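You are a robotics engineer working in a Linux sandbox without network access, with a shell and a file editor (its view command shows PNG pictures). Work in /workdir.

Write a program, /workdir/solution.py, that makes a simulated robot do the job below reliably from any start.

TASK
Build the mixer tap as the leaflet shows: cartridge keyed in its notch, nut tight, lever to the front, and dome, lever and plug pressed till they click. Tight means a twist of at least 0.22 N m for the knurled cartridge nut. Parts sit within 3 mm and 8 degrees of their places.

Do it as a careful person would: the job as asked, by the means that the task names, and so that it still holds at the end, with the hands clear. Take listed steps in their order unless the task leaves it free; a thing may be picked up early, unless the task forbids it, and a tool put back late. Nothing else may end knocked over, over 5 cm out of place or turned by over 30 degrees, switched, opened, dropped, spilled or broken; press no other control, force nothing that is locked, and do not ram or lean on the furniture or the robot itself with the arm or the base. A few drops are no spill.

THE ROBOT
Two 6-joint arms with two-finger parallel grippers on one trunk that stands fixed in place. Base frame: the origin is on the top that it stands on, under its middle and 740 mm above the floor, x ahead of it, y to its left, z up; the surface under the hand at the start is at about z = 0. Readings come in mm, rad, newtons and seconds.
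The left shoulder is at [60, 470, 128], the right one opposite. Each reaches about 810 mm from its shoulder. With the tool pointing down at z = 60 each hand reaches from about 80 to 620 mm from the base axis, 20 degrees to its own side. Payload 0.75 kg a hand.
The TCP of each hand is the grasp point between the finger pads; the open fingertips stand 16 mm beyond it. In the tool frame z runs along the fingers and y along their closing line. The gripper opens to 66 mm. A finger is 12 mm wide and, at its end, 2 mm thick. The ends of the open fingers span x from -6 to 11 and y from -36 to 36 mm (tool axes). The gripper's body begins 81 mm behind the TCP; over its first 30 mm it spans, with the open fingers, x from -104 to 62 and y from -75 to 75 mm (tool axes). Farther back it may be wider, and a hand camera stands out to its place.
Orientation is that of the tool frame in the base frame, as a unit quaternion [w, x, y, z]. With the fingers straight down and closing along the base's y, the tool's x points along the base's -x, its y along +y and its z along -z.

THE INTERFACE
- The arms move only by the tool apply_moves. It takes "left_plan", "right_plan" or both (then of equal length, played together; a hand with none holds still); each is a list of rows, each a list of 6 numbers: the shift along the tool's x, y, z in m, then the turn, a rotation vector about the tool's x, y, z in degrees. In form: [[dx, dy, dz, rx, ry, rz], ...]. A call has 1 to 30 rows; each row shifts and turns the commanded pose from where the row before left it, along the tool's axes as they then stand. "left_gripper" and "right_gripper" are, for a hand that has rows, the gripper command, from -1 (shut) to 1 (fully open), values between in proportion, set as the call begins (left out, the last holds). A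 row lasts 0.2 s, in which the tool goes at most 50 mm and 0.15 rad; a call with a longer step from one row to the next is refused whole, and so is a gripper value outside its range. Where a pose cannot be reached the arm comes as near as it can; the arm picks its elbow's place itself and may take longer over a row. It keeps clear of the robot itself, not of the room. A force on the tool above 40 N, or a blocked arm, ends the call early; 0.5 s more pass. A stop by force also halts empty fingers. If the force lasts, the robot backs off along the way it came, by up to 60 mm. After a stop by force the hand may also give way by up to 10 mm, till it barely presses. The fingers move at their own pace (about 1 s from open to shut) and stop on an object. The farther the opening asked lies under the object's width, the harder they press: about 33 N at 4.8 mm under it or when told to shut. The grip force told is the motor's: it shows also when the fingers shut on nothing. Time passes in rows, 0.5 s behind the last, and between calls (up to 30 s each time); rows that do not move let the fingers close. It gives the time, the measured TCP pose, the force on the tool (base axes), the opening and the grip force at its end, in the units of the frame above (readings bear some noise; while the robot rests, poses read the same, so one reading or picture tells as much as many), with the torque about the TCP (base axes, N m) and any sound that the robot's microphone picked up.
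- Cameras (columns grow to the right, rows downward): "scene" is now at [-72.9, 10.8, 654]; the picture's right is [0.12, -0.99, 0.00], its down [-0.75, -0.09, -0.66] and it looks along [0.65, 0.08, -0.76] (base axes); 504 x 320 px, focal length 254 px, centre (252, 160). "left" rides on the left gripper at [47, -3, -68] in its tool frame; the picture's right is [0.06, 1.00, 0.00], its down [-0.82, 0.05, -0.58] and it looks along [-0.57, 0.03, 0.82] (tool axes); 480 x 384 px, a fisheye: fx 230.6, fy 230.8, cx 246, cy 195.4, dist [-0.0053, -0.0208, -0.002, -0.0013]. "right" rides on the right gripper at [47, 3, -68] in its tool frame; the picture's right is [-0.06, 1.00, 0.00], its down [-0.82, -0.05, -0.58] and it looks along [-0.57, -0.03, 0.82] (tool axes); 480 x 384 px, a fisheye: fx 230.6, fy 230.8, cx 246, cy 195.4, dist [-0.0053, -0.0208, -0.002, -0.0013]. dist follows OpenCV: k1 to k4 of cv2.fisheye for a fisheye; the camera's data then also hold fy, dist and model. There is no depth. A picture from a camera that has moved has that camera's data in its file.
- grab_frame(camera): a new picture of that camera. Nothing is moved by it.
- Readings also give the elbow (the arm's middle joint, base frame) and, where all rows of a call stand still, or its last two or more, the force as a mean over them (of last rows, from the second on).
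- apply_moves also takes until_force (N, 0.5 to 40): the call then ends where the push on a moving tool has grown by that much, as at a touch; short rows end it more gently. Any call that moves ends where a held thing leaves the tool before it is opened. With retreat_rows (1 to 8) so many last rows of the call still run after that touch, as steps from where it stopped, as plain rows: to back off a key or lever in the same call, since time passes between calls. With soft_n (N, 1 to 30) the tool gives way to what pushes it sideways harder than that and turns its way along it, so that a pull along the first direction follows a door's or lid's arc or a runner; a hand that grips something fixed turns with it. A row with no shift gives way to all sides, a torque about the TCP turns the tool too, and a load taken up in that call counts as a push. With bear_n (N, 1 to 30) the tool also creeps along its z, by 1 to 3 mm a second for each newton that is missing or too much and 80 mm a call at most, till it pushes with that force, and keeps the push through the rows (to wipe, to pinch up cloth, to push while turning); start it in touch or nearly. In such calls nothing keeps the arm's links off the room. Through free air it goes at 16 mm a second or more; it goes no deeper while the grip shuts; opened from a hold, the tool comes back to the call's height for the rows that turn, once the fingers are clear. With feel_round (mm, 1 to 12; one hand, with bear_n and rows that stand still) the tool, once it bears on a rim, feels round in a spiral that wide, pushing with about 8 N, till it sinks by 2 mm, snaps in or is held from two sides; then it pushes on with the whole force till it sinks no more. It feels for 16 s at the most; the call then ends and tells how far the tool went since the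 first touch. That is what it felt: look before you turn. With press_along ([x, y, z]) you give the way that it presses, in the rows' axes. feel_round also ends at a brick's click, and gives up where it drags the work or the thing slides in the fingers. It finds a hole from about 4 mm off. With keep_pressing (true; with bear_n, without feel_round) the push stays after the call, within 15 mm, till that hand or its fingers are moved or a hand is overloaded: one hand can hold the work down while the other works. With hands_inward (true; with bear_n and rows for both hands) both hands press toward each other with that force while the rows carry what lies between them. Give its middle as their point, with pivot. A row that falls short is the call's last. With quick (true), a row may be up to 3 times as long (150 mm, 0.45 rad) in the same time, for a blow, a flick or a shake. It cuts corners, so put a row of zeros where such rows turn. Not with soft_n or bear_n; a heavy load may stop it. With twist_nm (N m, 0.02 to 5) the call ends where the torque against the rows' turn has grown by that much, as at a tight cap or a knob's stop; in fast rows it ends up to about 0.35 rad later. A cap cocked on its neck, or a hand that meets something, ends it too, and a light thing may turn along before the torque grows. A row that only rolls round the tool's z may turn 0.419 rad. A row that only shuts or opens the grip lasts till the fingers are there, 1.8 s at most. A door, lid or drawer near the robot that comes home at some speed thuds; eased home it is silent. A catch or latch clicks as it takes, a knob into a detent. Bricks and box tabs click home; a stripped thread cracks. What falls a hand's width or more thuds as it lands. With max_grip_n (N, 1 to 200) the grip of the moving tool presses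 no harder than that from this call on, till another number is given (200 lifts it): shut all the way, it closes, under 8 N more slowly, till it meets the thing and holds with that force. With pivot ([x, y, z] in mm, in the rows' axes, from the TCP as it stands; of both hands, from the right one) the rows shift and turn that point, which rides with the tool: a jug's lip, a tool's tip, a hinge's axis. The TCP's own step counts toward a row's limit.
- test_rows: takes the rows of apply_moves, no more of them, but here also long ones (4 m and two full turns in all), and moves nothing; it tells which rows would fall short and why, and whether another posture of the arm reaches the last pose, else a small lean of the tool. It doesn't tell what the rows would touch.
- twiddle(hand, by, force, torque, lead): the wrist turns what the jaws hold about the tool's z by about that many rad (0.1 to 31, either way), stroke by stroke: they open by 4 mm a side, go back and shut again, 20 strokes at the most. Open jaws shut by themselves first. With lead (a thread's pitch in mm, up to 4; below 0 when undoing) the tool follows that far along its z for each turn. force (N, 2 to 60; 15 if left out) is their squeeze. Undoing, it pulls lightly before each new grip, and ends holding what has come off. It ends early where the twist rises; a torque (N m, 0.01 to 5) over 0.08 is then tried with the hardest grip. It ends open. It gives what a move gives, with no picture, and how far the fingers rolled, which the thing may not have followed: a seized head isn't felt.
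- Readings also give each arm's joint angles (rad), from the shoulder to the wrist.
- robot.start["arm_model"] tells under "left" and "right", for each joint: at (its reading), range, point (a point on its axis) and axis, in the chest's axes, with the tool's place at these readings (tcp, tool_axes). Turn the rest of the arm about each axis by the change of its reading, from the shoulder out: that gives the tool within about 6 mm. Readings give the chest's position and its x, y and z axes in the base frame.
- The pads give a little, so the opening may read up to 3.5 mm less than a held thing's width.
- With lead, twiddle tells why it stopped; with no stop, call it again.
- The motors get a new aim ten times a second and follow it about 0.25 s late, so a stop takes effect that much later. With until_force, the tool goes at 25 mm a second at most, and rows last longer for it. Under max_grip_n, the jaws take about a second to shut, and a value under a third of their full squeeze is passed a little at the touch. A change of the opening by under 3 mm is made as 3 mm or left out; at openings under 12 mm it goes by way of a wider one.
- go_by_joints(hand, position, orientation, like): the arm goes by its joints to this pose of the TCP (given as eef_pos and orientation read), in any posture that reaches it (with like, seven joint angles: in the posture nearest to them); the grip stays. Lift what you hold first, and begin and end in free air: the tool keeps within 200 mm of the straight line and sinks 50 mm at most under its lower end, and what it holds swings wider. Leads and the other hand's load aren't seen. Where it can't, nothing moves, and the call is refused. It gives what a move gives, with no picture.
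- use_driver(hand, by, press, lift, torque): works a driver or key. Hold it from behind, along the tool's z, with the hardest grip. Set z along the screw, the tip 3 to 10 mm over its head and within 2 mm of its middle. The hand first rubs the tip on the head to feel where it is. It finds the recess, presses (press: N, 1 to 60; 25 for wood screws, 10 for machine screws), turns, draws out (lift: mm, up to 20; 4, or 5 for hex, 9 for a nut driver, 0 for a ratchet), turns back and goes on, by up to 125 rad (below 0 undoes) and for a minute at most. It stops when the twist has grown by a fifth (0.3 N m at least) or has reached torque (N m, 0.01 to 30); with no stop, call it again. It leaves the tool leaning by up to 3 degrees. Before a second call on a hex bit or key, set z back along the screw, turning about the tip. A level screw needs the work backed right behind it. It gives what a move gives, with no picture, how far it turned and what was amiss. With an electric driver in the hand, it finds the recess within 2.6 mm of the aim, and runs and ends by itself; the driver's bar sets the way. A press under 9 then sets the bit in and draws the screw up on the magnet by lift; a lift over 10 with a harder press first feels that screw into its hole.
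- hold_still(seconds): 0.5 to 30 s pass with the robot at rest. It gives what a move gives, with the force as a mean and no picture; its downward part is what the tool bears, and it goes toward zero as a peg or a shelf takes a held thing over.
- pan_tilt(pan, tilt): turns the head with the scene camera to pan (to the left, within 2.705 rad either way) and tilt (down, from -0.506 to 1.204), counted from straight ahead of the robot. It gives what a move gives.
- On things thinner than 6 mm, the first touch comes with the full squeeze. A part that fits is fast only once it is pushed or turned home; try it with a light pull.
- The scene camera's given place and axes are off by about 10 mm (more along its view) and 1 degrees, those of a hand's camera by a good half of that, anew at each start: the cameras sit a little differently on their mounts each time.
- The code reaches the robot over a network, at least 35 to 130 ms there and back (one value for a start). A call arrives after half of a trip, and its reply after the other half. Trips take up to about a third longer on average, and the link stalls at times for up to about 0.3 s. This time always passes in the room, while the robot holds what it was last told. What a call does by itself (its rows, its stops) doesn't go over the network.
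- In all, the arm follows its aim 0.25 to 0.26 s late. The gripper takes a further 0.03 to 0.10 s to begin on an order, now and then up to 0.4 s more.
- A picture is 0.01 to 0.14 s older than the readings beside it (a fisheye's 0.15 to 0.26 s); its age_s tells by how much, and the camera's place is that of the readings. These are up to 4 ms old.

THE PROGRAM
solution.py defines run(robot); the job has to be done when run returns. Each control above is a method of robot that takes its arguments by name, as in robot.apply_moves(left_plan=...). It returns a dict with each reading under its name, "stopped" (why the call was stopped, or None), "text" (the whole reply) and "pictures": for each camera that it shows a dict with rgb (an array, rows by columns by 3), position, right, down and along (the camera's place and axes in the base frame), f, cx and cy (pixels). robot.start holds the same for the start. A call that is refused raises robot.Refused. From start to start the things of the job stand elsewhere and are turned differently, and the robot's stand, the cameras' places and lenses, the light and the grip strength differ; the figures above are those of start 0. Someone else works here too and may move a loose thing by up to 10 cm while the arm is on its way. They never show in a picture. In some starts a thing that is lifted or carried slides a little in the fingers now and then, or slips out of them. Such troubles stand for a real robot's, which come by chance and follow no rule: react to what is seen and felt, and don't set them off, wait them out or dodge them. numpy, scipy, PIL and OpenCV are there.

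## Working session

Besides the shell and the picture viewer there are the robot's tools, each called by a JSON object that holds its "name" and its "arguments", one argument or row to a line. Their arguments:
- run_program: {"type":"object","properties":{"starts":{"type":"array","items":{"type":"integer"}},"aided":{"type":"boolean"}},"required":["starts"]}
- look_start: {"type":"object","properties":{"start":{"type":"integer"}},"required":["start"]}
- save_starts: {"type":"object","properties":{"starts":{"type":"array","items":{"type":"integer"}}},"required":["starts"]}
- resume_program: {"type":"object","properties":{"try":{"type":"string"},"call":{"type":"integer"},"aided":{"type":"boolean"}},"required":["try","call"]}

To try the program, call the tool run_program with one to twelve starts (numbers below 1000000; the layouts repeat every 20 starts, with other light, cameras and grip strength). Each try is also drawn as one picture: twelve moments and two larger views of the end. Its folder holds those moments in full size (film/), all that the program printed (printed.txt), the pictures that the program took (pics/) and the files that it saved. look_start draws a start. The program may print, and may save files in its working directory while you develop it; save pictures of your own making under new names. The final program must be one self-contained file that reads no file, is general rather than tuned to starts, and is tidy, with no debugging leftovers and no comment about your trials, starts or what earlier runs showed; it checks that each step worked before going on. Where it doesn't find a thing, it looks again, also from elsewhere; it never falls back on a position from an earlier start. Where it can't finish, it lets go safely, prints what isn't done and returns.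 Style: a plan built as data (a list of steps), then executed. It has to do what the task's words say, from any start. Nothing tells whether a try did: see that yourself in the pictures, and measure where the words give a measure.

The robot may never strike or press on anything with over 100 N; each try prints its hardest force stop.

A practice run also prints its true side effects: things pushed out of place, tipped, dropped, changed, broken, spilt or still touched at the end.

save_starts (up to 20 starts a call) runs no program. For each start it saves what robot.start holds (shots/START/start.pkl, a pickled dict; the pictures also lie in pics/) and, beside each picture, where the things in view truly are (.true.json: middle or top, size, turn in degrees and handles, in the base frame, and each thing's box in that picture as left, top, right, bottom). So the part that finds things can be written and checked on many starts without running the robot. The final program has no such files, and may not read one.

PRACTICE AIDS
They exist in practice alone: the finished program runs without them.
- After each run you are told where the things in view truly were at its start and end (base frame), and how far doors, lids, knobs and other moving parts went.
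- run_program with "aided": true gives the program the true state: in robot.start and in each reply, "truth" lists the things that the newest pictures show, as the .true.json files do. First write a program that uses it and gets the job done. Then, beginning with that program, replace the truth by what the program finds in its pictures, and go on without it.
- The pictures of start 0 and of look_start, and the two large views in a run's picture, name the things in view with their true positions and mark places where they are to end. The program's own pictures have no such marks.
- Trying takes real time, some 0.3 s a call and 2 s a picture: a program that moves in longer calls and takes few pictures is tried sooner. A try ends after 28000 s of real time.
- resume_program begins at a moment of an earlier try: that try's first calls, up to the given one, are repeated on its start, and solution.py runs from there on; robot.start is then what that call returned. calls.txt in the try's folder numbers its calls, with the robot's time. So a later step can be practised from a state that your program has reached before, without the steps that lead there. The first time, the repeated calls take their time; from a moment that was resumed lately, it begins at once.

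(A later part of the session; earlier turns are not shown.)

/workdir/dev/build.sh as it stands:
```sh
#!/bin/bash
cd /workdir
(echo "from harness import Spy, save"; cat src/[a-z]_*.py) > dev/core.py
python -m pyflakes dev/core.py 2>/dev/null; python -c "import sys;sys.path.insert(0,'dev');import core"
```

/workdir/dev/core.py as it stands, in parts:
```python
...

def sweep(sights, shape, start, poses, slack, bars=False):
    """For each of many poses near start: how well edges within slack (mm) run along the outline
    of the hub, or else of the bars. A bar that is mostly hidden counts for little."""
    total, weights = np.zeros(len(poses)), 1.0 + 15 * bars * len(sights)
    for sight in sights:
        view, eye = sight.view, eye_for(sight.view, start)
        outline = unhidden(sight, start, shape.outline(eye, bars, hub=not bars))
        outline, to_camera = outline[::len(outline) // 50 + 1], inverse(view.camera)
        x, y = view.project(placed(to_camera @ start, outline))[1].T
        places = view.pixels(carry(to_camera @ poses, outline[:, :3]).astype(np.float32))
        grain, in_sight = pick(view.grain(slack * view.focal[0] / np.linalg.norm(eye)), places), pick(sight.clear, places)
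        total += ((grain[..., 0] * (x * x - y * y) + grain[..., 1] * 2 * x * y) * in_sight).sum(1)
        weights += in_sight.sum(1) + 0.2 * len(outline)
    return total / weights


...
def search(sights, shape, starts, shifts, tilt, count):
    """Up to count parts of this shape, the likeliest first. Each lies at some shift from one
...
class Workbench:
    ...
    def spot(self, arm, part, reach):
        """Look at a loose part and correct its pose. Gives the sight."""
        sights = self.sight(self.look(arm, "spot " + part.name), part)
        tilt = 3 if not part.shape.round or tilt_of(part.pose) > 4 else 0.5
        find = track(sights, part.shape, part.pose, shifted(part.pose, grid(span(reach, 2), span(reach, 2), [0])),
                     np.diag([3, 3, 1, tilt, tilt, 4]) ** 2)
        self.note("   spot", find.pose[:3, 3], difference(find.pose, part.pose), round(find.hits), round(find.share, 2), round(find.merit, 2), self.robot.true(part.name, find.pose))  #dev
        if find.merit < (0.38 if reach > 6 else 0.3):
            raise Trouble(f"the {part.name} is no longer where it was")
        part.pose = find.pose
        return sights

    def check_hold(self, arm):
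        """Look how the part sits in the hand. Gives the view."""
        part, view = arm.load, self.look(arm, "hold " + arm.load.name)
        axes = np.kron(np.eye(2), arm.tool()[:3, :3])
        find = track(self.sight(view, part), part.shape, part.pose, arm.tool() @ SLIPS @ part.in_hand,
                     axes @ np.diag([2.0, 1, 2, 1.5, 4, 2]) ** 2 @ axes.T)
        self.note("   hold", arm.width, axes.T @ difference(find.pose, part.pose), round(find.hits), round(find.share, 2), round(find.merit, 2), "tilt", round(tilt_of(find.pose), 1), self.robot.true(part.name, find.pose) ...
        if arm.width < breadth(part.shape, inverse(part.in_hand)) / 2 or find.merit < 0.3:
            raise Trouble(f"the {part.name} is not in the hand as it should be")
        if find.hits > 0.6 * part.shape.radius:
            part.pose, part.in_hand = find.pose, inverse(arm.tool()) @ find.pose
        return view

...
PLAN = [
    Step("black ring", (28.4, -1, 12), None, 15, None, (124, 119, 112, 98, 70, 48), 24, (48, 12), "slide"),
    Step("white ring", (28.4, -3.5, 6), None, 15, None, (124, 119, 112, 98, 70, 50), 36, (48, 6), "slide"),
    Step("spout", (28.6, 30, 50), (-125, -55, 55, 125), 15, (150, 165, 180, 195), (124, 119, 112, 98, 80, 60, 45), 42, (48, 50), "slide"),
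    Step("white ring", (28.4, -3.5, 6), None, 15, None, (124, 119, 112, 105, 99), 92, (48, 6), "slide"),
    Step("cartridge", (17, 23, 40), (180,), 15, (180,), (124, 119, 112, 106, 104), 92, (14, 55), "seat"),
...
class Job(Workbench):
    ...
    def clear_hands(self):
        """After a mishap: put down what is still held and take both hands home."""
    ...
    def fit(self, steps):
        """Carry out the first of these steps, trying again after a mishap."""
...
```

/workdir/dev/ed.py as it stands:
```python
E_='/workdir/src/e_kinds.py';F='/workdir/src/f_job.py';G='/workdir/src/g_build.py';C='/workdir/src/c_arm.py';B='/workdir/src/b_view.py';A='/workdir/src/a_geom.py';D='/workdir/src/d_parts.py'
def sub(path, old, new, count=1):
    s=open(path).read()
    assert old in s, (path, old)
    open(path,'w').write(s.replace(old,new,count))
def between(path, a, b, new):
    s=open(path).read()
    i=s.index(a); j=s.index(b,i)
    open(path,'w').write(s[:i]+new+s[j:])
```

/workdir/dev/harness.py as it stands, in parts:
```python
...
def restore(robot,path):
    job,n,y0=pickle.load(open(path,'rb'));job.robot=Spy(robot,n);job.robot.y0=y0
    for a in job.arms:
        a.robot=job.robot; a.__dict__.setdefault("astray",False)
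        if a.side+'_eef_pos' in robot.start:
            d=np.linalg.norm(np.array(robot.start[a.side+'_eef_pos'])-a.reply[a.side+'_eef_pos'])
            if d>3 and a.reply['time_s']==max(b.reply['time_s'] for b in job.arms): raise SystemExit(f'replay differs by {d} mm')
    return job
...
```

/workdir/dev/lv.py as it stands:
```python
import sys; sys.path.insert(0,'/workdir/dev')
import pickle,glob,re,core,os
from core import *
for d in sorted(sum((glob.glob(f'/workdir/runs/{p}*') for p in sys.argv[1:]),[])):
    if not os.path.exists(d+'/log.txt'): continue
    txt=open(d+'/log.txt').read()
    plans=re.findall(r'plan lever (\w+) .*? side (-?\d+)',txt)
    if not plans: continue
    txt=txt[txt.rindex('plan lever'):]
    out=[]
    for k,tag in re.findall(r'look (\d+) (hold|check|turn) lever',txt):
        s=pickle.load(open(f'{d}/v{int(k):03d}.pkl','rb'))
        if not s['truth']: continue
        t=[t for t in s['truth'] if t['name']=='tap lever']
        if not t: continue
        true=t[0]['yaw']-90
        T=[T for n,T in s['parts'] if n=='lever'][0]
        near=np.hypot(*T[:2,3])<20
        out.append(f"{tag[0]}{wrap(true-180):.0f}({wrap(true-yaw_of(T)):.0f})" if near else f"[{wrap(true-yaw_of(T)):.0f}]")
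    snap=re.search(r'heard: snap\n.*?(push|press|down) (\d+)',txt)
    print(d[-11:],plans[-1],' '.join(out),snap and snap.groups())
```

{"name": "run_program", "arguments": {
  "starts": [77,78,79,80,81,82,83,84],
  "aided": true
}}

```text
start 77: the program ran to its end; ended at 1251 s after 814 calls; force stops 0; side effects: none; picture: runs/049_start77/film.png
truly, at the start (base frame, mm): black base ring middle [245.0, 145.0, 26.0], turned -90.0 degrees; white slide ring middle [245.0, 240.0, 23.0], turned -90.0 degrees; white slide ring middle [330.0, 200.0, 23.0], turned -90.0 degrees; swivel spout middle [434.0, 164.0, 57.0], turned -103.0 degrees; blue tap cartridge middle [244.0, -116.0, 47.0], turned -55.0 degrees; knurled cartridge nut middle [245.0, -210.0, 22.0], turned -90.0 degrees; chrome dome middle [348.0, -133.0, 35.0], turned -180.0 degrees; tap lever middle [420.0, -93.0, 37.0], turned 0.0 degrees; red lever plug middle [330.0, -215.0, 19.0], turned -90.0 degrees; tap body middle [275.0, 10.0, 68.0], turned -90.0 degrees; tap parts board middle [330.0, 10.0, 28.0], turned -90.0 degrees; mixer tap leaflet middle [613.0, -8.0, 133.0], turned -90.0 degrees; blue work t-shirt middle [378.0, 479.0, 54.0], its own corners (two of the hem, then the upper outer ends) [[467.0, 449.0, 2.0], [418.0, 468.0, 1.0], [481.0, 540.0, 16.0], [451.0, 522.0, 5.0]], the middle of its top edge [349.0, 484.0, 98.0], 10% lying open; folded blue t-shirt middle [391.0, -447.0, 29.0], turned -89.0 degrees; folded blue t-shirt middle [397.0, -443.0, 9.0], turned -91.0 degrees
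truly, at the end (base frame, mm): black base ring middle [275.0, 11.0, 30.0], turned 81.0 degrees; white slide ring middle [275.0, 10.0, 95.0], turned -76.0 degrees; white slide ring middle [275.0, 11.0, 39.0], turned -99.0 degrees; swivel spout middle [274.0, -61.0, 84.0], turned -90.0 degrees; chrome dome middle [275.0, 10.0, 122.0], turned -169.0 degrees; tap lever middle [238.0, 11.0, 167.0], turned -91.0 degrees; red lever plug middle [275.0, 10.0, 173.0], turned -65.0 degrees; blue work t-shirt middle [378.0, 479.0, 54.0], its own corners (two of the hem, then the upper outer ends) [[467.0, 449.0, 2.0], [418.0, 468.0, 1.0], [481.0, 540.0, 16.0], [451.0, 522.0, 5.0]], the middle of its top edge [349.0, 484.0, 98.0], 10% lying open; folded blue t-shirt middle [391.0, -447.0, 29.0], turned -89.0 degrees; folded blue t-shirt middle [397.0, -443.0, 9.0], turned -91.0 degrees; tap body middle [275.0, 10.0, 68.0], turned -90.0 degrees; tap parts board middle [330.0, 10.0, 28.0], turned -90.0 degrees
lever off -6
black ring: dropped on purpose
spout: dropped on purpose
white ring: dropped on purpose

start 78: the program ran to its end; ended at 1006 s after 720 calls; force stops 0; side effects: none; picture: runs/049_start78/film.png
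truly, at the start (base frame, mm): black base ring middle [245.0, 145.0, 26.0], turned -90.0 degrees; white slide ring middle [245.0, 240.0, 23.0], turned -90.0 degrees; white slide ring middle [330.0, 200.0, 23.0], turned -90.0 degrees; swivel spout middle [420.0, 187.0, 60.0], turned 90.0 degrees; blue tap cartridge middle [241.0, -89.0, 47.0], turned -174.0 degrees; knurled cartridge nut middle [245.0, -210.0, 22.0], turned -90.0 degrees; chrome dome middle [339.0, -111.0, 35.0], turned 8.0 degrees; tap lever middle [420.0, -93.0, 37.0], turned 0.0 degrees; red lever plug middle [343.0, -210.0, 19.0], turned -146.0 degrees; tap body middle [275.0, 10.0, 68.0], turned -90.0 degrees; tap parts board middle [330.0, 10.0, 28.0], turned -90.0 degrees; mixer tap leaflet middle [580.0, 30.0, 133.0], turned -89.0 degrees; folded blue t-shirt middle [391.0, -447.0, 29.0], turned -89.0 degrees; blue work t-shirt middle [378.0, 479.0, 54.0], its own corners (two of the hem, then the upper outer ends) [[467.0, 449.0, 2.0], [418.0, 468.0, 1.0], [481.0, 540.0, 16.0], [451.0, 522.0, 5.0]], the middle of its top edge [349.0, 484.0, 98.0], 10% lying open; folded blue t-shirt middle [397.0, -443.0, 9.0], turned -91.0 degrees
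truly, at the end (base frame, mm): black base ring middle [275.0, 11.0, 30.0], turned 83.0 degrees; white slide ring middle [276.0, 11.0, 95.0], turned 172.0 degrees; white slide ring middle [275.0, 11.0, 39.0], turned -97.0 degrees; swivel spout middle [274.0, -61.0, 84.0], turned -90.0 degrees; chrome dome middle [275.0, 11.0, 122.0], turned 19.0 degrees; tap lever middle [238.0, 11.0, 167.0], turned -90.0 degrees; red lever plug middle [275.0, 11.0, 173.0], turned -126.0 degrees; blue work t-shirt middle [378.0, 479.0, 54.0], its own corners (two of the hem, then the upper outer ends) [[467.0, 449.0, 2.0], [418.0, 468.0, 1.0], [481.0, 540.0, 16.0], [451.0, 522.0, 5.0]], the middle of its top edge [349.0, 484.0, 98.0], 10% lying open; folded blue t-shirt middle [391.0, -447.0, 29.0], turned -89.0 degrees; folded blue t-shirt middle [397.0, -443.0, 9.0], turned -91.0 degrees; tap body middle [275.0, 11.0, 68.0], turned -90.0 degrees; tap parts board middle [330.0, 10.0, 28.0], turned -90.0 degrees
lever off -15
black ring: dropped on purpose
spout: dropped on purpose
white ring: dropped on purpose

start 79: the program ran to its end; ended at 1086 s after 766 calls; force stops 0; side effects: none; picture: runs/049_start79/film.png
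truly, at the start (base frame, mm): black base ring middle [245.0, 145.0, 26.0], turned -90.0 degrees; white slide ring middle [245.0, 240.0, 23.0], turned -90.0 degrees; white slide ring middle [330.0, 200.0, 23.0], turned -90.0 degrees; swivel spout middle [420.0, 187.0, 60.0], turned 90.0 degrees; blue tap cartridge middle [259.0, -135.0, 47.0], turned -89.0 degrees; knurled cartridge nut middle [245.0, -210.0, 22.0], turned -90.0 degrees; chrome dome middle [330.0, -125.0, 35.0], turned -90.0 degrees; tap lever middle [420.0, -93.0, 37.0], turned 0.0 degrees; red lever plug middle [317.0, -218.0, 19.0], turned 37.0 degrees; tap body middle [275.0, 10.0, 68.0], turned -90.0 degrees; tap parts board middle [330.0, 10.0, 28.0], turned -90.0 degrees; mixer tap leaflet middle [636.0, 42.0, 133.0], turned -94.0 degrees; folded blue t-shirt middle [391.0, -447.0, 29.0], turned -89.0 degrees; folded blue t-shirt middle [397.0, -443.0, 9.0], turned -91.0 degrees; blue work t-shirt middle [378.0, 479.0, 54.0], its own corners (two of the hem, then the upper outer ends) [[467.0, 449.0, 2.0], [418.0, 468.0, 1.0], [481.0, 540.0, 16.0], [451.0, 522.0, 5.0]], the middle of its top edge [349.0, 484.0, 98.0], 10% lying open
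truly, at the end (base frame, mm): black base ring middle [274.0, 11.0, 30.0], turned -97.0 degrees; white slide ring middle [275.0, 10.0, 95.0], turned 144.0 degrees; white slide ring middle [274.0, 11.0, 39.0], turned -97.0 degrees; swivel spout middle [274.0, -61.0, 84.0], turned -90.0 degrees; chrome dome middle [274.0, 10.0, 122.0], turned -79.0 degrees; tap lever middle [237.0, 10.0, 167.0], turned -88.0 degrees; red lever plug middle [274.0, 11.0, 173.0], turned 57.0 degrees; blue work t-shirt middle [378.0, 479.0, 54.0], its own corners (two of the hem, then the upper outer ends) [[467.0, 449.0, 2.0], [418.0, 468.0, 1.0], [481.0, 540.0, 16.0], [451.0, 522.0, 5.0]], the middle of its top edge [349.0, 484.0, 98.0], 10% lying open; folded blue t-shirt middle [391.0, -447.0, 29.0], turned -89.0 degrees; folded blue t-shirt middle [397.0, -443.0, 9.0], turned -91.0 degrees; tap body middle [274.0, 11.0, 68.0], turned -90.0 degrees; tap parts board middle [330.0, 10.0, 28.0], turned -90.0 degrees
lever off 15
spout: dropped on purpose
white ring: dropped on purpose
dome: the dome has slipped out of the hand

start 80: the program ran to its end; ended at 972 s after 670 calls; force stops 1, the hardest at 42 N; side effects: none; picture: runs/049_start80/film.png
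truly, at the start (base frame, mm): black base ring middle [245.0, 145.0, 26.0], turned -90.0 degrees; white slide ring middle [245.0, 240.0, 23.0], turned -90.0 degrees; white slide ring middle [330.0, 200.0, 23.0], turned -90.0 degrees; swivel spout middle [420.0, 187.0, 60.0], turned 90.0 degrees; blue tap cartridge middle [244.0, -116.0, 47.0], turned -55.0 degrees; knurled cartridge nut middle [245.0, -210.0, 22.0], turned -90.0 degrees; chrome dome middle [330.0, -125.0, 35.0], turned -90.0 degrees; tap lever middle [420.0, -93.0, 37.0], turned 0.0 degrees; red lever plug middle [341.0, -234.0, 19.0], turned -95.0 degrees; tap body middle [275.0, 10.0, 68.0], turned -90.0 degrees; tap parts board middle [330.0, 10.0, 28.0], turned -90.0 degrees; mixer tap leaflet middle [619.0, -17.0, 133.0], turned -78.0 degrees; folded blue t-shirt middle [391.0, -447.0, 29.0], turned -89.0 degrees; folded blue t-shirt middle [397.0, -443.0, 9.0], turned -91.0 degrees; blue work t-shirt middle [378.0, 479.0, 54.0], its own corners (two of the hem, then the upper outer ends) [[467.0, 449.0, 2.0], [418.0, 468.0, 1.0], [481.0, 540.0, 16.0], [451.0, 522.0, 5.0]], the middle of its top edge [349.0, 484.0, 98.0], 10% lying open
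truly, at the end (base frame, mm): black base ring middle [275.0, 11.0, 30.0], turned -91.0 degrees; white slide ring middle [275.0, 10.0, 95.0], turned -103.0 degrees; white slide ring middle [275.0, 11.0, 39.0], turned -91.0 degrees; swivel spout middle [275.0, -61.0, 84.0], turned -90.0 degrees; chrome dome middle [275.0, 10.0, 122.0], turned -82.0 degrees; tap lever middle [238.0, 11.0, 167.0], turned -90.0 degrees; red lever plug middle [275.0, 11.0, 173.0], turned -65.0 degrees; blue work t-shirt middle [378.0, 479.0, 54.0], its own corners (two of the hem, then the upper outer ends) [[467.0, 449.0, 2.0], [418.0, 468.0, 1.0], [481.0, 540.0, 16.0], [451.0, 522.0, 5.0]], the middle of its top edge [349.0, 484.0, 98.0], 10% lying open; folded blue t-shirt middle [391.0, -447.0, 29.0], turned -89.0 degrees; folded blue t-shirt middle [397.0, -443.0, 9.0], turned -91.0 degrees; tap body middle [275.0, 10.0, 68.0], turned -90.0 degrees; tap parts board middle [330.0, 10.0, 28.0], turned -90.0 degrees
lever off 15
spout: the spout has slipped out of the hand
white ring: dropped on purpose

start 81: the program ran to its end; ended at 826 s after 587 calls; force stops 0; side effects: none; picture: runs/049_start81/film.png
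truly, at the start (base frame, mm): black base ring middle [245.0, 145.0, 26.0], turned -90.0 degrees; white slide ring middle [245.0, 240.0, 23.0], turned -90.0 degrees; white slide ring middle [330.0, 200.0, 23.0], turned -90.0 degrees; swivel spout middle [420.0, 187.0, 60.0], turned 90.0 degrees; blue tap cartridge middle [244.0, -116.0, 47.0], turned -55.0 degrees; knurled cartridge nut middle [227.0, -204.0, 22.0], turned 39.0 degrees; chrome dome middle [330.0, -125.0, 35.0], turned -90.0 degrees; tap lever middle [420.0, -93.0, 37.0], turned 0.0 degrees; red lever plug middle [330.0, -215.0, 19.0], turned -90.0 degrees; tap body middle [275.0, 10.0, 68.0], turned -90.0 degrees; tap parts board middle [330.0, 10.0, 28.0], turned -90.0 degrees; folded blue t-shirt middle [391.0, -447.0, 29.0], turned -89.0 degrees; folded blue t-shirt middle [397.0, -443.0, 9.0], turned -91.0 degrees; mixer tap leaflet middle [602.0, 69.0, 133.0], turned -94.0 degrees
truly, at the end (base frame, mm): black base ring middle [275.0, 10.0, 30.0], turned -91.0 degrees; white slide ring middle [275.0, 10.0, 95.0], turned -73.0 degrees; white slide ring middle [275.0, 10.0, 39.0], turned -121.0 degrees; swivel spout middle [274.0, -61.0, 84.0], turned -91.0 degrees; chrome dome middle [275.0, 10.0, 122.0], turned -80.0 degrees; tap lever middle [238.0, 11.0, 167.0], turned -90.0 degrees; red lever plug middle [275.0, 10.0, 173.0], turned -67.0 degrees; blue work t-shirt middle [378.0, 479.0, 54.0], its own corners (two of the hem, then the upper outer ends) [[467.0, 449.0, 2.0], [418.0, 468.0, 1.0], [481.0, 540.0, 16.0], [451.0, 522.0, 5.0]], the middle of its top edge [349.0, 484.0, 98.0], 10% lying open; folded blue t-shirt middle [391.0, -447.0, 29.0], turned -89.0 degrees; folded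 blue t-shirt middle [397.0, -443.0, 9.0], turned -91.0 degrees; tap body middle [275.0, 10.0, 68.0], turned -90.0 degrees; tap parts board middle [330.0, 10.0, 28.0], turned -90.0 degrees
lever off 6
white ring: dropped on purpose
white ring: the white ring is no longer where it was

start 82: the program ran to its end; ended at 739 s after 534 calls; force stops 0; side effects: none; picture: runs/049_start82/film.png
truly, at the start (base frame, mm): black base ring middle [245.0, 145.0, 26.0], turned -90.0 degrees; white slide ring middle [245.0, 240.0, 23.0], turned -90.0 degrees; white slide ring middle [330.0, 200.0, 23.0], turned -90.0 degrees; swivel spout middle [420.0, 187.0, 60.0], turned 90.0 degrees; blue tap cartridge middle [244.0, -116.0, 47.0], turned -55.0 degrees; knurled cartridge nut middle [266.0, -216.0, 22.0], turned 103.0 degrees; chrome dome middle [330.0, -125.0, 35.0], turned -90.0 degrees; tap lever middle [420.0, -93.0, 37.0], turned 0.0 degrees; red lever plug middle [330.0, -215.0, 19.0], turned -90.0 degrees; tap body middle [275.0, 10.0, 68.0], turned -90.0 degrees; tap parts board middle [330.0, 10.0, 28.0], turned -90.0 degrees; mixer tap leaflet middle [638.0, 112.0, 133.0], turned -89.0 degrees; folded blue t-shirt middle [391.0, -447.0, 29.0], turned -89.0 degrees; folded blue t-shirt middle [397.0, -443.0, 9.0], turned -91.0 degrees; blue work t-shirt middle [378.0, 479.0, 54.0], its own corners (two of the hem, then the upper outer ends) [[467.0, 449.0, 2.0], [418.0, 468.0, 1.0], [481.0, 540.0, 16.0], [451.0, 522.0, 5.0]], the middle of its top edge [349.0, 484.0, 98.0], 10% lying open
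truly, at the end (base frame, mm): black base ring middle [274.0, 11.0, 30.0], turned -98.0 degrees; white slide ring middle [274.0, 10.0, 95.0], turned -98.0 degrees; white slide ring middle [274.0, 11.0, 39.0], turned -91.0 degrees; swivel spout middle [274.0, -61.0, 84.0], turned -90.0 degrees; chrome dome middle [274.0, 11.0, 122.0], turned -79.0 degrees; tap lever middle [237.0, 11.0, 167.0], turned -90.0 degrees; red lever plug middle [274.0, 11.0, 173.0], turned -66.0 degrees; blue work t-shirt middle [378.0, 479.0, 54.0], its own corners (two of the hem, then the upper outer ends) [[467.0, 449.0, 2.0], [418.0, 468.0, 1.0], [481.0, 540.0, 16.0], [451.0, 522.0, 5.0]], the middle of its top edge [349.0, 484.0, 98.0], 10% lying open; folded blue t-shirt middle [391.0, -447.0, 29.0], turned -89.0 degrees; folded blue t-shirt middle [397.0, -443.0, 9.0], turned -91.0 degrees; tap body middle [274.0, 11.0, 68.0], turned -90.0 degrees; tap parts board middle [330.0, 10.0, 28.0], turned -90.0 degrees
lever off -6

start 83: the program ran to its end; ended at 369 s after 210 calls; force stops 0; side effects: none; picture: runs/049_start83/film.png
truly, at the start (base frame, mm): black base ring middle [245.0, 145.0, 26.0], turned -90.0 degrees; white slide ring middle [245.0, 240.0, 23.0], turned -90.0 degrees; white slide ring middle [330.0, 200.0, 23.0], turned -90.0 degrees; swivel spout middle [420.0, 187.0, 60.0], turned 90.0 degrees; blue tap cartridge middle [244.0, -116.0, 47.0], turned -55.0 degrees; knurled cartridge nut middle [245.0, -210.0, 22.0], turned -90.0 degrees; chrome dome middle [318.0, -103.0, 35.0], turned -108.0 degrees; tap lever middle [420.0, -93.0, 37.0], turned 0.0 degrees; red lever plug middle [330.0, -215.0, 19.0], turned -90.0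 degrees; tap body middle [275.0, 10.0, 68.0], turned -90.0 degrees; tap parts board middle [330.0, 10.0, 28.0], turned -90.0 degrees; mixer tap leaflet middle [642.0, 113.0, 133.0], turned -90.0 degrees; blue work t-shirt middle [378.0, 479.0, 54.0], its own corners (two of the hem, then the upper outer ends) [[467.0, 449.0, 2.0], [418.0, 468.0, 1.0], [481.0, 540.0, 16.0], [451.0, 522.0, 5.0]], the middle of its top edge [349.0, 484.0, 98.0], 10% lying open; folded blue t-shirt middle [391.0, -447.0, 29.0], turned -89.0 degrees; folded blue t-shirt middle [397.0, -443.0, 9.0], turned -91.0 degrees
truly, at the end (base frame, mm): black base ring middle [263.0, 60.0, 30.0], turned -95.0 degrees; white slide ring middle [245.0, 240.0, 23.0], turned -90.0 degrees; white slide ring middle [330.0, 200.0, 23.0], turned -90.0 degrees; swivel spout middle [420.0, 187.0, 60.0], turned 90.0 degrees; blue tap cartridge middle [244.0, -116.0, 47.0], turned -55.0 degrees; knurled cartridge nut middle [245.0, -210.0, 22.0], turned -90.0 degrees; chrome dome middle [318.0, -103.0, 35.0], turned -108.0 degrees; tap lever middle [420.0, -93.0, 37.0], turned 0.0 degrees; red lever plug middle [330.0, -215.0, 19.0], turned -90.0 degrees; blue work t-shirt middle [378.0, 479.0, 54.0], its own corners (two of the hem, then the upper outer ends) [[467.0, 449.0, 2.0], [418.0, 468.0, 1.0], [481.0, 540.0, 16.0], [451.0, 522.0, 5.0]], the middle of its top edge [349.0, 484.0, 98.0], 10% lying open; folded blue t-shirt middle [391.0, -447.0, 29.0], turned -89.0 degrees; folded blue t-shirt middle [397.0, -443.0, 9.0], turned -91.0 degrees; tap body middle [275.0, 10.0, 68.0], turned -90.0 degrees; tap parts board middle [330.0, 10.0, 28.0], turned -90.0 degrees
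lever off 15
black ring: dropped on purpose
black ring: the black ring is no longer where it was
black ring: the black ring is no longer where it was
black ring: the black ring is no longer where it was
Stopped: the black ring could not be fitted. Not done: fitting the black ring, fitting the white ring, fitting the spout, fitting the white ring, fitting the cartridge, fitting the nut, fitting the dome, fitting the lever, fitting the plug, pointing the spout.

start 84: the program ran to its end; ended at 794 s after 580 calls; force stops 0; side effects: none; picture: runs/049_start84/film.png
truly, at the start (base frame, mm): black base ring middle [245.0, 95.0, 26.0], turned -90.0 degrees; white slide ring middle [245.0, 190.0, 23.0], turned -90.0 degrees; white slide ring middle [330.0, 150.0, 23.0], turned -90.0 degrees; swivel spout middle [420.0, 137.0, 60.0], turned 90.0 degrees; blue tap cartridge middle [233.0, -144.0, 47.0], turned -167.0 degrees; knurled cartridge nut middle [245.0, -260.0, 22.0], turned -90.0 degrees; chrome dome middle [320.0, -158.0, 35.0], turned -52.0 degrees; tap lever middle [420.0, -143.0, 37.0], turned 0.0 degrees; red lever plug middle [335.0, -246.0, 19.0], turned 59.0 degrees; tap body middle [275.0, -40.0, 68.0], turned -90.0 degrees; tap parts board middle [330.0, -40.0, 28.0], turned -90.0 degrees; folded blue t-shirt middle [391.0, -497.0, 29.0], turned -89.0 degrees; folded blue t-shirt middle [397.0, -493.0, 9.0], turned -91.0 degrees; mixer tap leaflet middle [640.0, -6.0, 133.0], turned -88.0 degrees; blue work t-shirt middle [378.0, 429.0, 54.0], its own corners (two of the hem, then the upper outer ends) [[467.0, 399.0, 2.0], [418.0, 418.0, 1.0], [481.0, 490.0, 16.0], [451.0, 472.0, 5.0]], the middle of its top edge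 [348.0, 434.0, 98.0], 10% lying open
truly, at the end (base frame, mm): black base ring middle [275.0, -42.0, 30.0], turned -96.0 degrees; white slide ring middle [275.0, -42.0, 95.0], turned -93.0 degrees; white slide ring middle [274.0, -41.0, 39.0], turned -66.0 degrees; swivel spout middle [273.0, -113.0, 84.0], turned -91.0 degrees; blue tap cartridge middle [273.0, -41.0, 126.0], turned -91.0 degrees; knurled cartridge nut middle [275.0, -41.0, 125.0], turned -79.0 degrees; chrome dome middle [275.0, -41.0, 122.0], turned -36.0 degrees; tap lever middle [238.0, -41.0, 167.0], turned -91.0 degrees; red lever plug middle [275.0, -41.0, 173.0], turned 87.0 degrees; blue work t-shirt middle [378.0, 429.0, 54.0], its own corners (two of the hem, then the upper outer ends) [[467.0, 399.0, 2.0], [418.0, 418.0, 1.0], [481.0, 490.0, 16.0], [451.0, 472.0, 5.0]], the middle of its top edge [348.0, 434.0, 98.0], 10% lying open; folded blue t-shirt middle [391.0, -497.0, 29.0], turned -89.0 degrees; folded blue t-shirt middle [397.0, -493.0, 9.0], turned -91.0 degrees; tap body middle [275.0, -41.0, 68.0], turned -90.0 degrees; tap parts board middle [330.0, -41.0, 28.0], turned -90.0 degrees
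lever off -6
white ring: dropped on purpose
```

```bash
cd /workdir; grep -vE "route|look [0-9]+ survey|lead " runs/049_start83/log.txt | cut -c1-200 | sed -n 1,90p; python dev/lv.py 049
```

```text
[1 0s] look 1 start (111, 0.8) [-3.05 -6.76  0.58 -1.3  -1.31  1.01]
[3 3s] look 2 start (145, 0.88) [ 0.49 -4.12  0.73 -0.39 -0.06  1.05]
[34 44s] found nut [ -29.95 -219.72   12.83] yaw 0 tilt 0.9 0.8
[34 44s] found white ring [ 54.61 189.76  20.89] yaw 0 tilt 0.4 0.79
[34 44s] found white ring [-29.99 229.94  20.84] yaw 0 tilt 1.3 0.78
[34 44s] found cartridge [ -29.75 -124.87   12.95] yaw -146 tilt 0.8 0.73
[34 44s] found black ring [-30.22 135.25  20.48] yaw -1 tilt 1.2 0.7
[34 44s] found dome [  42.55 -112.66   13.38] yaw 6 tilt 0.3 0.67
[34 44s] found spout [144.86 104.13  21.8 ] yaw 90 tilt 2.3 0.67
[34 44s] found lever [144.58 -64.72  22.02] yaw -90 tilt 4.0 0.65
[34 44s] found plug [  55.2  -224.55   14.26] yaw -1 tilt 4.2 0.65
[34 44s] CHECKPOINT step0 call 34
[34 44s] plan black ring left cost 2 room [8.95  inf 7.07] side -55 end -10 hand yaw -57 lean 15
[40 75s] look 13 spot black ring (61, 0.71) [-0.09 -1.26  0.35 -0.    0.07 -0.03]
[40 75s]    spot [-29.65 135.91  20.03] [ 0.57  0.66 -0.45  0.14  0.17  0.25] 67 0.61 0.59 | ERR [0.3 0.8 0. ] tilt 0
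[40 75s]    key 0 | ERR [0.3 0.8 0. ] tilt 0
[42 77s] look 14 spot black ring (62, 0.78) [ 0.15 -0.17  0.21 -0.02  0.05 -0.01]
[42 77s]    spot [-29.52 135.87  20.29] [ 0.13 -0.04  0.26 -0.04  0.13  0.18] 60 0.55 0.53 | ERR [0.5 0.7 0.3] tilt 0
[45 79s] look 15 spot black ring (59, 0.78) [0.09 0.2  0.1  0.01 0.07 0.02]
[45 79s]    spot [-28.79 135.35  20.19] [ 0.73 -0.51 -0.09 -0.5   0.14  0.2 ] 53 0.5 0.49 | ERR [1.2 0.3 0.2] tilt 0
[45 79s]    at [ 0.06 -0.32  0.56 -0.42  0.   -0.  ]
[46 81s]    shut 55.2 32.8 [-0.06 -0.68  0.9  -0.46 -0.05 -0.07]
[47 81s] look 16 hold black ring (55, 0.78) [-0.03  0.11 -0.01  0.01  0.04  0.02]
[47 81s]    hold 55.2 [-0.52  0.54  0.64  1.19 -1.52 -0.53] 47 0.49 0.47 tilt 1.3 | ERR [ 1.4  0.6 -0.4] tilt 0
[49 83s] look 17 hold black ring (55, 0.78) [ 0.08 -0.05  0.04 -0.01  0.    0.03]
[49 83s]    hold 55.2 [ 0.4  -0.09 -0.27 -0.58 -0.8   0.22] 56 0.57 0.55 tilt 0.9 | ERR [ 0.9  0.8 -0.3] tilt 2
[51 84s] look 18 hold black ring (45, 0.74) [ 0.09  0.01 -0.   -0.01 -0.01  0.02]
[51 84s]    hold 55.2 [-0.06  0.06  0.07  0.1   0.08 -0.05] 57 0.59 0.57 tilt 0.6 | ERR [ 0.5  0.4 -0.7] tilt 2
[52 87s] DROP black ring [ -9.98  47.15 145.8 ]
[53 88s]    >> apply_moves {'left_gripper': 1.0} None | heard: thud
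[53 88s] TROUBLE black ring dropped on purpose
[90 136s] found nut [ -30.01 -219.76   13.4 ] yaw 0 tilt 0.7 0.78
[90 136s] found white ring [-30.09 230.    20.54] yaw 0 tilt 0.8 0.76
[90 136s] found white ring [ 54.22 189.9   21.36] yaw 0 tilt 0.9 0.74
[90 136s] found cartridge [ -29.6  -125.71   15.09] yaw -145 tilt 1.5 0.69
[90 136s] found black ring [-12.46  50.18  23.3 ] yaw 0 tilt 0.3 0.66
[90 136s] found spout [145.09 103.7   21.5 ] yaw 90 tilt 2.7 0.66
[90 136s] found plug [  54.15 -224.34   13.82] yaw 0 tilt 1.3 0.61
[90 136s] found lever [144.12 -65.18  22.38] yaw -91 tilt 3.8 0.6
[90 136s] found dome [  42.27 -112.97   13.33] yaw 3 tilt 0.5 0.56
[100 168s]    study black ring 3 [-12.27  50.22  30.02] tilt 1 [0.55 0.82 0.54 0.8  0.53 0.75] True | ERR [-0.3  0.2  0. ] tilt 0
[100 168s] CHECKPOINT found1_9 call 100
[100 168s] plan black ring left cost 20 room [1.5 inf 1.5] side -65 end 0 hand yaw -66 lean 15
[104 181s] look 32 spot black ring (48, 0.81) [-0.55  0.26  0.34  0.02  0.   -0.03]
[104 181s]    spot [-11.72  50.38  23.19] [ 0.52  0.07 -0.84  0.18 -0.06  0.02] 39 0.35 0.34 | ERR [ 0.2  0.3 -0.8] tilt 0
[104 181s] TROUBLE black ring the black ring is no longer where it was
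[140 227s] found nut [ -29.89 -219.67   13.82] yaw 0 tilt 0.9 0.79
[140 227s] found white ring [-30.09 229.83  20.9 ] yaw 0 tilt 0.3 0.74
[140 227s] found white ring [ 54.23 189.85  21.61] yaw 0 tilt 0.4 0.74
[140 227s] found cartridge [ -29.56 -125.59   15.44] yaw -145 tilt 1.3 0.69
[140 227s] found spout [145.04 103.72  21.63] yaw 90 tilt 2.7 0.66
[140 227s] found black ring [-12.43  50.28  23.29] yaw 0 tilt 0.3 0.65
[140 227s] found lever [143.98 -65.15  22.69] yaw -91 tilt 3.7 0.61
[140 227s] found plug [  54.66 -224.51   15.23] yaw 0 tilt 3.3 0.59
[140 227s] found dome [  42.29 -112.84   13.49] yaw 0 tilt 0.5 0.56
[150 256s]    study black ring 3 [-12.3   50.19  30.08] tilt 0 [0.56 0.43 0.56 0.47 0.56 0.52] True | ERR [-0.3  0.2  0.1] tilt 0
[150 256s] CHECKPOINT found2_9 call 150
[150 256s] plan black ring left cost 20 room [1.5 inf 1.5] side -65 end 0 hand yaw -65 lean 15
[154 268s] look 46 spot black ring (51, 0.83) [-0.29  0.22  0.25  0.   -0.04 -0.01]
[154 268s]    spot [-11.59  50.25  23.51] [ 0.69  0.01 -0.57  0.13 -0.08 -0.01] 40 0.36 0.35 | ERR [ 0.4  0.2 -0.5] tilt 0
[154 268s] TROUBLE black ring the black ring is no longer where it was
[189 314s] found nut [ -29.82 -219.67   13.3 ] yaw 0 tilt 0.9 0.78
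[189 314s] found white ring [-30.12 229.86  20.78] yaw 0 tilt 0.5 0.76
[189 314s] found white ring [ 53.93 189.93  21.63] yaw 0 tilt 1.3 0.74
[189 314s] found cartridge [ -29.54 -125.16   14.3 ] yaw -145 tilt 1.2 0.68
[189 314s] found black ring [-12.43  50.47  23.39] yaw -1 tilt 0.5 0.66
[189 314s] found spout [144.35 104.25  22.54] yaw 90 tilt 2.9 0.63
[189 314s] found plug [  54.95 -224.37   14.38] yaw 0 tilt 4.0 0.6
[189 314s] found lever [144.17 -64.02  22.41] yaw -90 tilt 4.8 0.59
[189 314s] found dome [  42.13 -111.6    13.68] yaw 0 tilt 0.7 0.56
[199 345s]    study black ring 3 [-12.15  50.38  29.89] tilt 1 [0.56 0.55 0.56 0.43 0.55 0.53] True | ERR [-0.2  0.4 -0.1] tilt 0
[199 345s] CHECKPOINT found3_9 call 199
[199 345s] plan black ring left cost 20 room [1.5 inf 1.5] side -65 end 0 hand yaw -64 lean 15
[203 359s] look 60 spot black ring (52, 0.81) [-0.28  0.37  0.29 -0.04 -0.06 -0.01]
[203 359s]    spot [-11.73  50.19  22.56] [ 0.39 -0.25 -1.34  0.16  0.08  0.08] 41 0.37 0.36 | ERR [ 0.2  0.1 -1.4] tilt 0
[203 359s] TROUBLE black ring the black ring is no longer where it was
049_start77 ('right', '-155') [-5] [-1] [1] h-5(1) h-6(0) h-6(0) c-5(1) t-5(0) t-1(-1) c-1(1) t-1(-0) ('press', '16')
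049_start78 ('right', '-155') [-0] [-1] [-1] h-16(-1) h-15(-0) h-16(-1) c-16(-1) t-16(-0) t0(0) c0(0) t0(-1) ('press', '16')
049_start79 ('right', '-155') [-1] [-1] [0] h16(1) h15(0) h16(1) c17(2) t17(0) t2(2) c2(-0) t2(1) ('press', '16')
049_start80 ('right', '-155') [-3] [-2] [1] h16(1) h16(1) h16(1) c16(1) t16(0) t0(0) c0(-0) t0(-3) ('press', '20')
049_start81 ('right', '-155') [-1] [-0] [-1] h6(-0) h5(-1) h5(-1) c5(-1) t5(1) t0(0) c0(-0) t0(0) ('press', '12')
049_start82 ('right', '-155') [-4] [-1] [-0] h-7(-1) h-7(-1) h-6(-0) c-7(-1) t-7(1) t0(0) c0(-0) t0(-1) ('press', '12')
049_start84 ('right', '-175') [1] [1] [0] h-6(-0) h-6(0) h-6(-0) c-6(0) t-6(1) t-1(-1) c-1(-1) t-1(-0) ('press', '16')
```

```bash
cd /workdir && cat > dev/spots.py <<'E'
import re,glob,sys,numpy as np
rows=[]
for f in sorted(glob.glob('/workdir/runs/0[34]*/log.txt')):
    if int(f.split('/')[3][:3])<37: continue
    name=None;first=False
    for l in open(f):
        if re.search(r'\] (plan|turn up) ',l): first=True
        m=re.search(r'look \d+ spot ([a-z ]+?) (\(|False)',l)
        if m: name=m.group(1)
        m=re.search(r'   spot \[(.*?)\] \[(.*?)\] (\d+) ([\d.]+) ([\d.]+) \| ERR \[(.*?)\]',l)
        if m:
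            d=np.array(m.group(2).split(),float);e=np.array(m.group(6).split(),float)
            rows.append((f.split('/')[3],name,first,float(m.group(5)),np.linalg.norm(d[:3]),np.linalg.norm(e)));first=False
print(len(rows))
print('wrong:');[print(' ',r[0],r[1],r[2],r[3],round(r[4],1),round(r[5],1)) for r in rows if r[5]>6 and r[3]>0.18 and r[1] not in('lever','spout')]
print('right, low:');[print(' ',r[0],r[1],r[2],r[3],round(r[4],1),round(r[5],1)) for r in rows if r[5]<=6 and r[3]<(0.44 if r[2] else 0.35)]
print('n wrong',sum(r[5]>6 for r in rows))
E
python dev/spots.py | head -70; sed -n '/def fetch/,/def clear_hands/p' src/g_build.py
```

```text
1954
wrong:
  039_start18 plug True 0.74 0.7 17.9
  039_start36 black ring True 0.2 13.7 8.2
  039_start36 black ring True 0.33 6.4 8.6
  039_start36 black ring True 0.2 6.3 7.6
  040_start36 white ring True 0.67 1.3 12.7
  040_start36 white ring False 0.69 0.2 12.6
  040_start36 white ring False 0.56 0.5 12.9
  041_start50 nut True 0.62 9.5 49.9
  047_start74 dome True 0.4 11.4 305.7
  047_start74 dome False 0.4 3.3 307.3
  047_start74 dome False 0.53 8.4 299.0
  047_start74 dome True 0.49 0.6 320.2
  047_start74 dome False 0.39 1.7 319.9
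  047_start74 dome False 0.31 1.1 320.8
  047_start75 dome True 0.27 2.8 325.9
  049_start81 white ring True 0.21 18.2 24.8
right, low:
  038_start14 plug True 0.43 0.6 4.1
  038_start14 plug True 0.39 1.6 4.2
  038_start14 plug False 0.23 1.2 4.8
  039_start36 black ring True 0.37 5.1 2.1
  039_start36 black ring True 0.39 4.6 2.2
  039_start36 black ring False 0.29 0.9 2.3
  039_start36 black ring False 0.3 0.9 4.4
  045_start55 black ring True 0.39 0.5 0.8
  045_start55 black ring False 0.34 0.8 2.3
  045_start58 black ring True 0.43 1.9 1.7
  049_start83 black ring True 0.34 1.0 0.9
  049_start83 black ring True 0.35 0.9 0.7
  049_start83 black ring True 0.36 1.4 1.4
n wrong 32
    def fetch(self, step, part):
        """Get a part into a hand, upright. Gives the part, the arm, and the part's yaw on the tap."""
        sights = []
        for _ in range(6):
            plan = self.plan_grip(step, part)
            if plan is None:
                part, sights = self.turn_up(step, part), []
                continue
            (arm, hold, end), yaw = plan, yaw_of(part.pose)
            sights += self.approach(step, part, arm, hold)
            seen = find_key(sights, part.shape, part.pose) if step.name == "cartridge" else part.pose
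            self.note("   key", round(wrap(yaw_of(seen) - yaw)), self.robot.true(part.name, seen))  #dev
            if abs(wrap(yaw_of(seen) - yaw)) < 14:
                self.take(step, part, arm, hold)
                return part, arm, end
            part.pose = seen
        raise Trouble(f"the {step.name} does not come to stand")

    def clear_hands(self):
```

```bash
cd /workdir && cat > dev/holds.py <<'E'
import re,glob,sys,numpy as np
rows=[]
for f in sorted(glob.glob('/workdir/runs/0[34]*/log.txt')):
    if int(f.split('/')[3][:3])<37: continue
    name=None
    for l in open(f):
        m=re.search(r'look (\d+) hold ([a-z ]+?) (\(|False)',l)
        if m: name=m.group(2);k=m.group(1)
        m=re.search(r'   hold ([\d.]+) \[(.*?)\] (\d+) ([\d.]+) ([\d.]+) tilt ([\d.]+) \| ERR \[(.*?)\] tilt (\d+)',l)
        if m:
            d=np.array(m.group(2).split(),float);e=np.array(m.group(7).split(),float)
            rows.append((f.split('/')[3],k,name,float(m.group(1)),float(m.group(5)),round(np.linalg.norm(d[:3]),1),round(np.linalg.norm(d[3:]),1),round(np.linalg.norm(e),1),float(m.group(6)),int(m.group(8))))
print(len(rows))
print('run look name width merit shift turn err tilt truetilt')
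for r in rows:
    if r[4]<0.37: print(*r)
E
python dev/holds.py | head -70
```

```text
3676
run look name width merit shift turn err tilt truetilt
039_start18 95 cartridge 33.0 0.36 1.0 2.8 3.1 3.2 0
045_start58 16 black ring 55.6 0.32 1.3 2.0 3.2 1.6 0
045_start58 21 black ring 55.6 0.36 4.1 3.1 4.8 3.3 1
046_start61 209 plug 16.6 0.31 17.7 23.1 15.0 21.8 0
046_start61 210 plug 16.6 0.29 0.7 2.7 14.9 19.0 0
046_start63 136 lever 41.3 0.31 1.6 3.2 34.0 8.9 19
046_start63 137 lever 40.6 0.34 1.0 3.7 32.8 3.0 14
046_start67 54 white ring 55.1 0.3 1.1 5.0 2.7 4.8 8
047_start74 188 dome 45.9 0.36 3.7 6.7 323.8 174.7 90
049_start79 113 white ring 55.7 0.34 1.6 7.2 2.8 7.2 14
```

```bash
cd /workdir && python - <<'E'
import sys; sys.path.insert(0,'dev')
from ed import *
sub(E_,'''def sweep(sights, shape, start, poses, slack, bars=False):''','''def credible(find, expected):
    """Whether to believe a find. The nearer it lies to the expected pose, the less proof it needs."""
    return find.merit > np.interp(np.linalg.norm((find.pose - expected)[:3, 3]), [2, 6], [0.25, 0.37])


def sweep(sights, shape, start, poses, slack, bars=False):''')
sub(F,"if find.merit < (0.38 if reach > 6 else 0.3):","if not credible(find, part.pose):")
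sub(F,"/ 2 or find.merit < 0.3:","/ 2 or not credible(find, part.pose):")
E
bash dev/build.sh; grep "CHECKPOINT" runs/049_start83/log.txt | head -3
cat > solution.py <<'E'
import sys; sys.path.insert(0,'/workdir/dev')
from core import *
from harness import *
def run(robot):
    job=restore(robot,'/workdir/runs/049_start83/ck_found1_9.pkl')
    job.fit(PLAN); job.fit(PLAN[1:])
    job.clear_hands()
E
```

```text
[34 44s] CHECKPOINT step0 call 34
[100 168s] CHECKPOINT found1_9 call 100
[150 256s] CHECKPOINT found2_9 call 150
```

{"name": "resume_program", "arguments": {
  "try": "049_start83",
  "call": 100,
  "aided": true
}}

```text
start 83: the program ran to its end; ended at 356 s after 137 calls; force stops 0; side effects: none; picture: runs/050_start83/film.png
truly, at the start (base frame, mm): black base ring middle [245.0, 145.0, 26.0], turned -90.0 degrees; white slide ring middle [245.0, 240.0, 23.0], turned -90.0 degrees; white slide ring middle [330.0, 200.0, 23.0], turned -90.0 degrees; swivel spout middle [420.0, 187.0, 60.0], turned 90.0 degrees; blue tap cartridge middle [244.0, -116.0, 47.0], turned -55.0 degrees; knurled cartridge nut middle [245.0, -210.0, 22.0], turned -90.0 degrees; chrome dome middle [318.0, -103.0, 35.0], turned -108.0 degrees; tap lever middle [420.0, -93.0, 37.0], turned 0.0 degrees; red lever plug middle [330.0, -215.0, 19.0], turned -90.0 degrees; tap body middle [275.0, 10.0, 68.0], turned -90.0 degrees; tap parts board middle [330.0, 10.0, 28.0], turned -90.0 degrees; mixer tap leaflet middle [642.0, 113.0, 133.0], turned -90.0 degrees; blue work t-shirt middle [378.0, 479.0, 54.0], its own corners (two of the hem, then the upper outer ends) [[467.0, 449.0, 2.0], [418.0, 468.0, 1.0], [481.0, 540.0, 16.0], [451.0, 522.0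, 5.0]], the middle of its top edge [349.0, 484.0, 98.0], 10% lying open; folded blue t-shirt middle [391.0, -447.0, 29.0], turned -89.0 degrees; folded blue t-shirt middle [397.0, -443.0, 9.0], turned -91.0 degrees
truly, at the end (base frame, mm): black base ring middle [275.0, 10.0, 30.0], turned -95.0 degrees; white slide ring middle [245.0, 240.0, 23.0], turned -90.0 degrees; white slide ring middle [275.0, 10.0, 39.0], turned 177.0 degrees; swivel spout middle [420.0, 187.0, 60.0], turned 90.0 degrees; blue tap cartridge middle [244.0, -116.0, 47.0], turned -55.0 degrees; knurled cartridge nut middle [245.0, -210.0, 22.0], turned -90.0 degrees; chrome dome middle [318.0, -103.0, 35.0], turned -108.0 degrees; tap lever middle [420.0, -93.0, 37.0], turned 0.0 degrees; red lever plug middle [330.0, -215.0, 19.0], turned -90.0 degrees; blue work t-shirt middle [378.0, 479.0, 54.0], its own corners (two of the hem, then the upper outer ends) [[467.0, 449.0, 2.0], [418.0, 468.0, 1.0], [481.0, 540.0, 16.0], [451.0, 522.0, 5.0]], the middle of its top edge [349.0, 484.0, 98.0], 10% lying open; folded blue t-shirt middle [391.0, -447.0, 29.0], turned -89.0 degrees; folded blue t-shirt middle [397.0, -443.0, 9.0], turned -91.0 degrees; tap body middle [275.0, 10.0, 68.0], turned -90.0 degrees; tap parts board middle [330.0, 10.0, 28.0], turned -90.0 degrees
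white ring: dropped on purpose
```

```bash
cd /workdir; grep -vE "route|look [0-9]+ |lead |found" runs/050_start83/log.txt | cut -c1-170 | sed -n 1,32p; cat dev/final.py; cat src/head.txt
```

```text
[100 168s] plan black ring left cost 20 room [1.5 inf 1.5] side -65 end 0 hand yaw -66 lean 15
[104 177s]    spot [-11.72  50.22  23.25] [ 0.52 -0.08 -0.78  0.18 -0.09 -0.02] 38 0.35 0.34 | ERR [ 0.2  0.1 -0.8] tilt 0
[104 177s]    key 0 | ERR [ 0.2  0.1 -0.8] tilt 0
[106 178s]    spot [-11.24  50.3   22.96] [ 0.48  0.08 -0.28 -0.07 -0.22 -0.23] 39 0.35 0.34 | ERR [ 0.7  0.2 -1. ] tilt 0
[109 181s]    spot [-10.85  49.9   23.63] [ 0.39 -0.4   0.66 -0.18 -0.31 -0.43] 30 0.28 0.28 | ERR [ 1.1 -0.2 -0.4] tilt 0
[109 181s]    at [ 0.32 -0.44  0.99 -0.2  -0.18 -0.39]
[110 182s]    shut 54.5 32.7 [ 0.22 -0.22  1.15 -0.15 -0.13 -0.28]
[111 182s]    hold 54.5 [-0.99  1.31  0.85  0.36 -2.67 -0.18] 31 0.31 0.3 tilt 2.5 | ERR [ 1.5 -0.3 -1. ] tilt 0
[113 184s]    hold 54.5 [ 0.33 -0.29 -0.6   0.84  1.11 -0.32] 45 0.46 0.44 tilt 1.7 | ERR [ 0.9 -0.1 -1.1] tilt 3
[115 185s]    hold 54.5 [ 0.1  -0.04 -0.11  0.4  -0.32 -0.17] 51 0.52 0.51 tilt 0.6 | ERR [ 0.3 -0.  -1. ] tilt 1
[117 188s]    hold 54.3 [ 1.37  0.    8.85 -0.28 -2.02  0.12] 59 0.58 0.56 tilt 1.7 | ERR [ 0.5 -1.5 -1.8] tilt 1
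[117 188s]    axis body [-0.4  -0.63 24.37] 64 0.66
[120 191s]    hold 54.3 [ 0.53 -0.15 -1.31 -0.27  1.46  0.11] 61 0.6 0.59 tilt 1.4 | ERR [-0.4 -1.4 -0.3] tilt 2
[120 191s]    axis body [-0.36 -0.33 23.67] 64 0.68
[121 192s]     over [ -0.26  -0.32 127.46] tilt 0.1 yaw 0.0 F [ 3.73 -9.19  1.6 ] w 54.3
[122 193s]     down 119 (119.0) [  0.48  -1.37 121.21] tilt 0.6 yaw 0.1 F [ 2.52 -6.09  2.  ] w 54.3
[123 194s]     down 119 (117.4) [ -0.03  -0.6  119.27] tilt 0.5 yaw 0.0 F [ 2.72 -5.89  0.4 ] w 54.3
[124 195s]     down 112 (110.3) [ -0.12   0.3  112.  ] tilt 0.1 yaw 0.4 F [ 1.31 -3.3   2.4 ] w 54.3
[125 195s]    hold 54.3 [ 0.32 -0.4   0.34  0.19  0.32 -0.08] 41 0.49 0.48 tilt 0.4 | ERR [ 0.  -1.  -0.5] tilt 1
[125 195s]    axis body [-0.15 -0.58 23.87] 66 0.55
[126 197s]     down 98 (96.3) [ 0.21  0.45 97.73] tilt 0.1 yaw 0.1 F [ 1.31 -1.4   2.8 ] w 54.3
[127 198s]     down 70 (68.6) [ 0.36 -0.47 70.71] tilt 0.1 yaw 0.0 F [ 1.2 -0.1  3.3] w 54.3
[128 200s]     down 48 (46.2) [-0.11  0.07 47.71] tilt 0.1 yaw -0.1 F [ 0.41 -2.1   3.6 ] w 54.3
[131 202s]    inspect black ring [-0.17 -0.46 23.31] tilt 0.9 yaw -0.2 33 0.55 [0.53 0.42 0.38 0.34 0.37 0.37 0.31 0.32 0.28 0.24] | ERR [-0.2 -0.4 -0.7] tilt 0
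[131 202s] plan white ring left cost 3 room [8.35  inf 5.51] side -45 end -20 hand yaw -45 lean 15
[135 209s]    spot [ 54.08 189.89  20.65] [-0.14 -0.   -0.72  0.24  0.17 -0.28] 72 0.67 0.66 | ERR [-0.9 -0.1  0.6] tilt 0
[135 209s]    key 0 | ERR [-0.9 -0.1  0.6] tilt 0
[137 210s]    spot [ 54.68 190.16  21.28] [ 0.6   0.26  0.64  0.12 -0.21 -0.15] 77 0.73 0.71 | ERR [-0.3  0.1  1.3] tilt 0
[143 216s]    spot [ 54.59 189.9   21.77] [-0.08 -0.25  0.49 -0.05 -0.42 -0.02] 73 0.68 0.66 | ERR [-0.4 -0.1  1.8] tilt 0
[143 216s]    at [-0.21 -0.82  0.83 -0.59 -0.64  0.18]
[144 218s]    shut 56.1 32.7 [-0.59 -0.23  0.01 -0.35 -0.88  0.21]
[145 218s]    hold 56.1 [-0.51  0.6  -0.24 -0.24 -0.06  0.11] 62 0.63 0.61 tilt 0.3 | ERR [-0.3  0.3  1. ] tilt 0
import re,glob,sys
src=open('/workdir/src/head.txt').read()+''.join(open(f).read() for f in sorted(glob.glob('/workdir/src/[a-z]_*.py')))
src='\n'.join(l for l in src.split('\n') if not l.rstrip().endswith('#dev'))
src=src.replace('def look(self, arm, tag=""):','def look(self, arm):')
src=re.sub(r'self\.look\((\w+), "[^"]*"(?: \+ [\w.]+)?\)',r'self.look(\1)',src)
src=re.sub(r'\n\n\n+(    \S)',r'\n\n\1',src)
open(sys.argv[1] if len(sys.argv)>1 else '/workdir/solution.py','w').write(src)
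"""Builds the mixer tap on its board with two soft arms and their hand cameras.

The board is found in the scene picture. Every picture of a hand's camera is fitted to the
board's edges, which tells where that hand truly is; parts are found by fitting their
outlines. PLAN lists the parts in the leaflet's order. Each is taken, lined up with the tap's
axis, lowered, made fast and looked at again; after a mishap the board is surveyed anew.
"""
```

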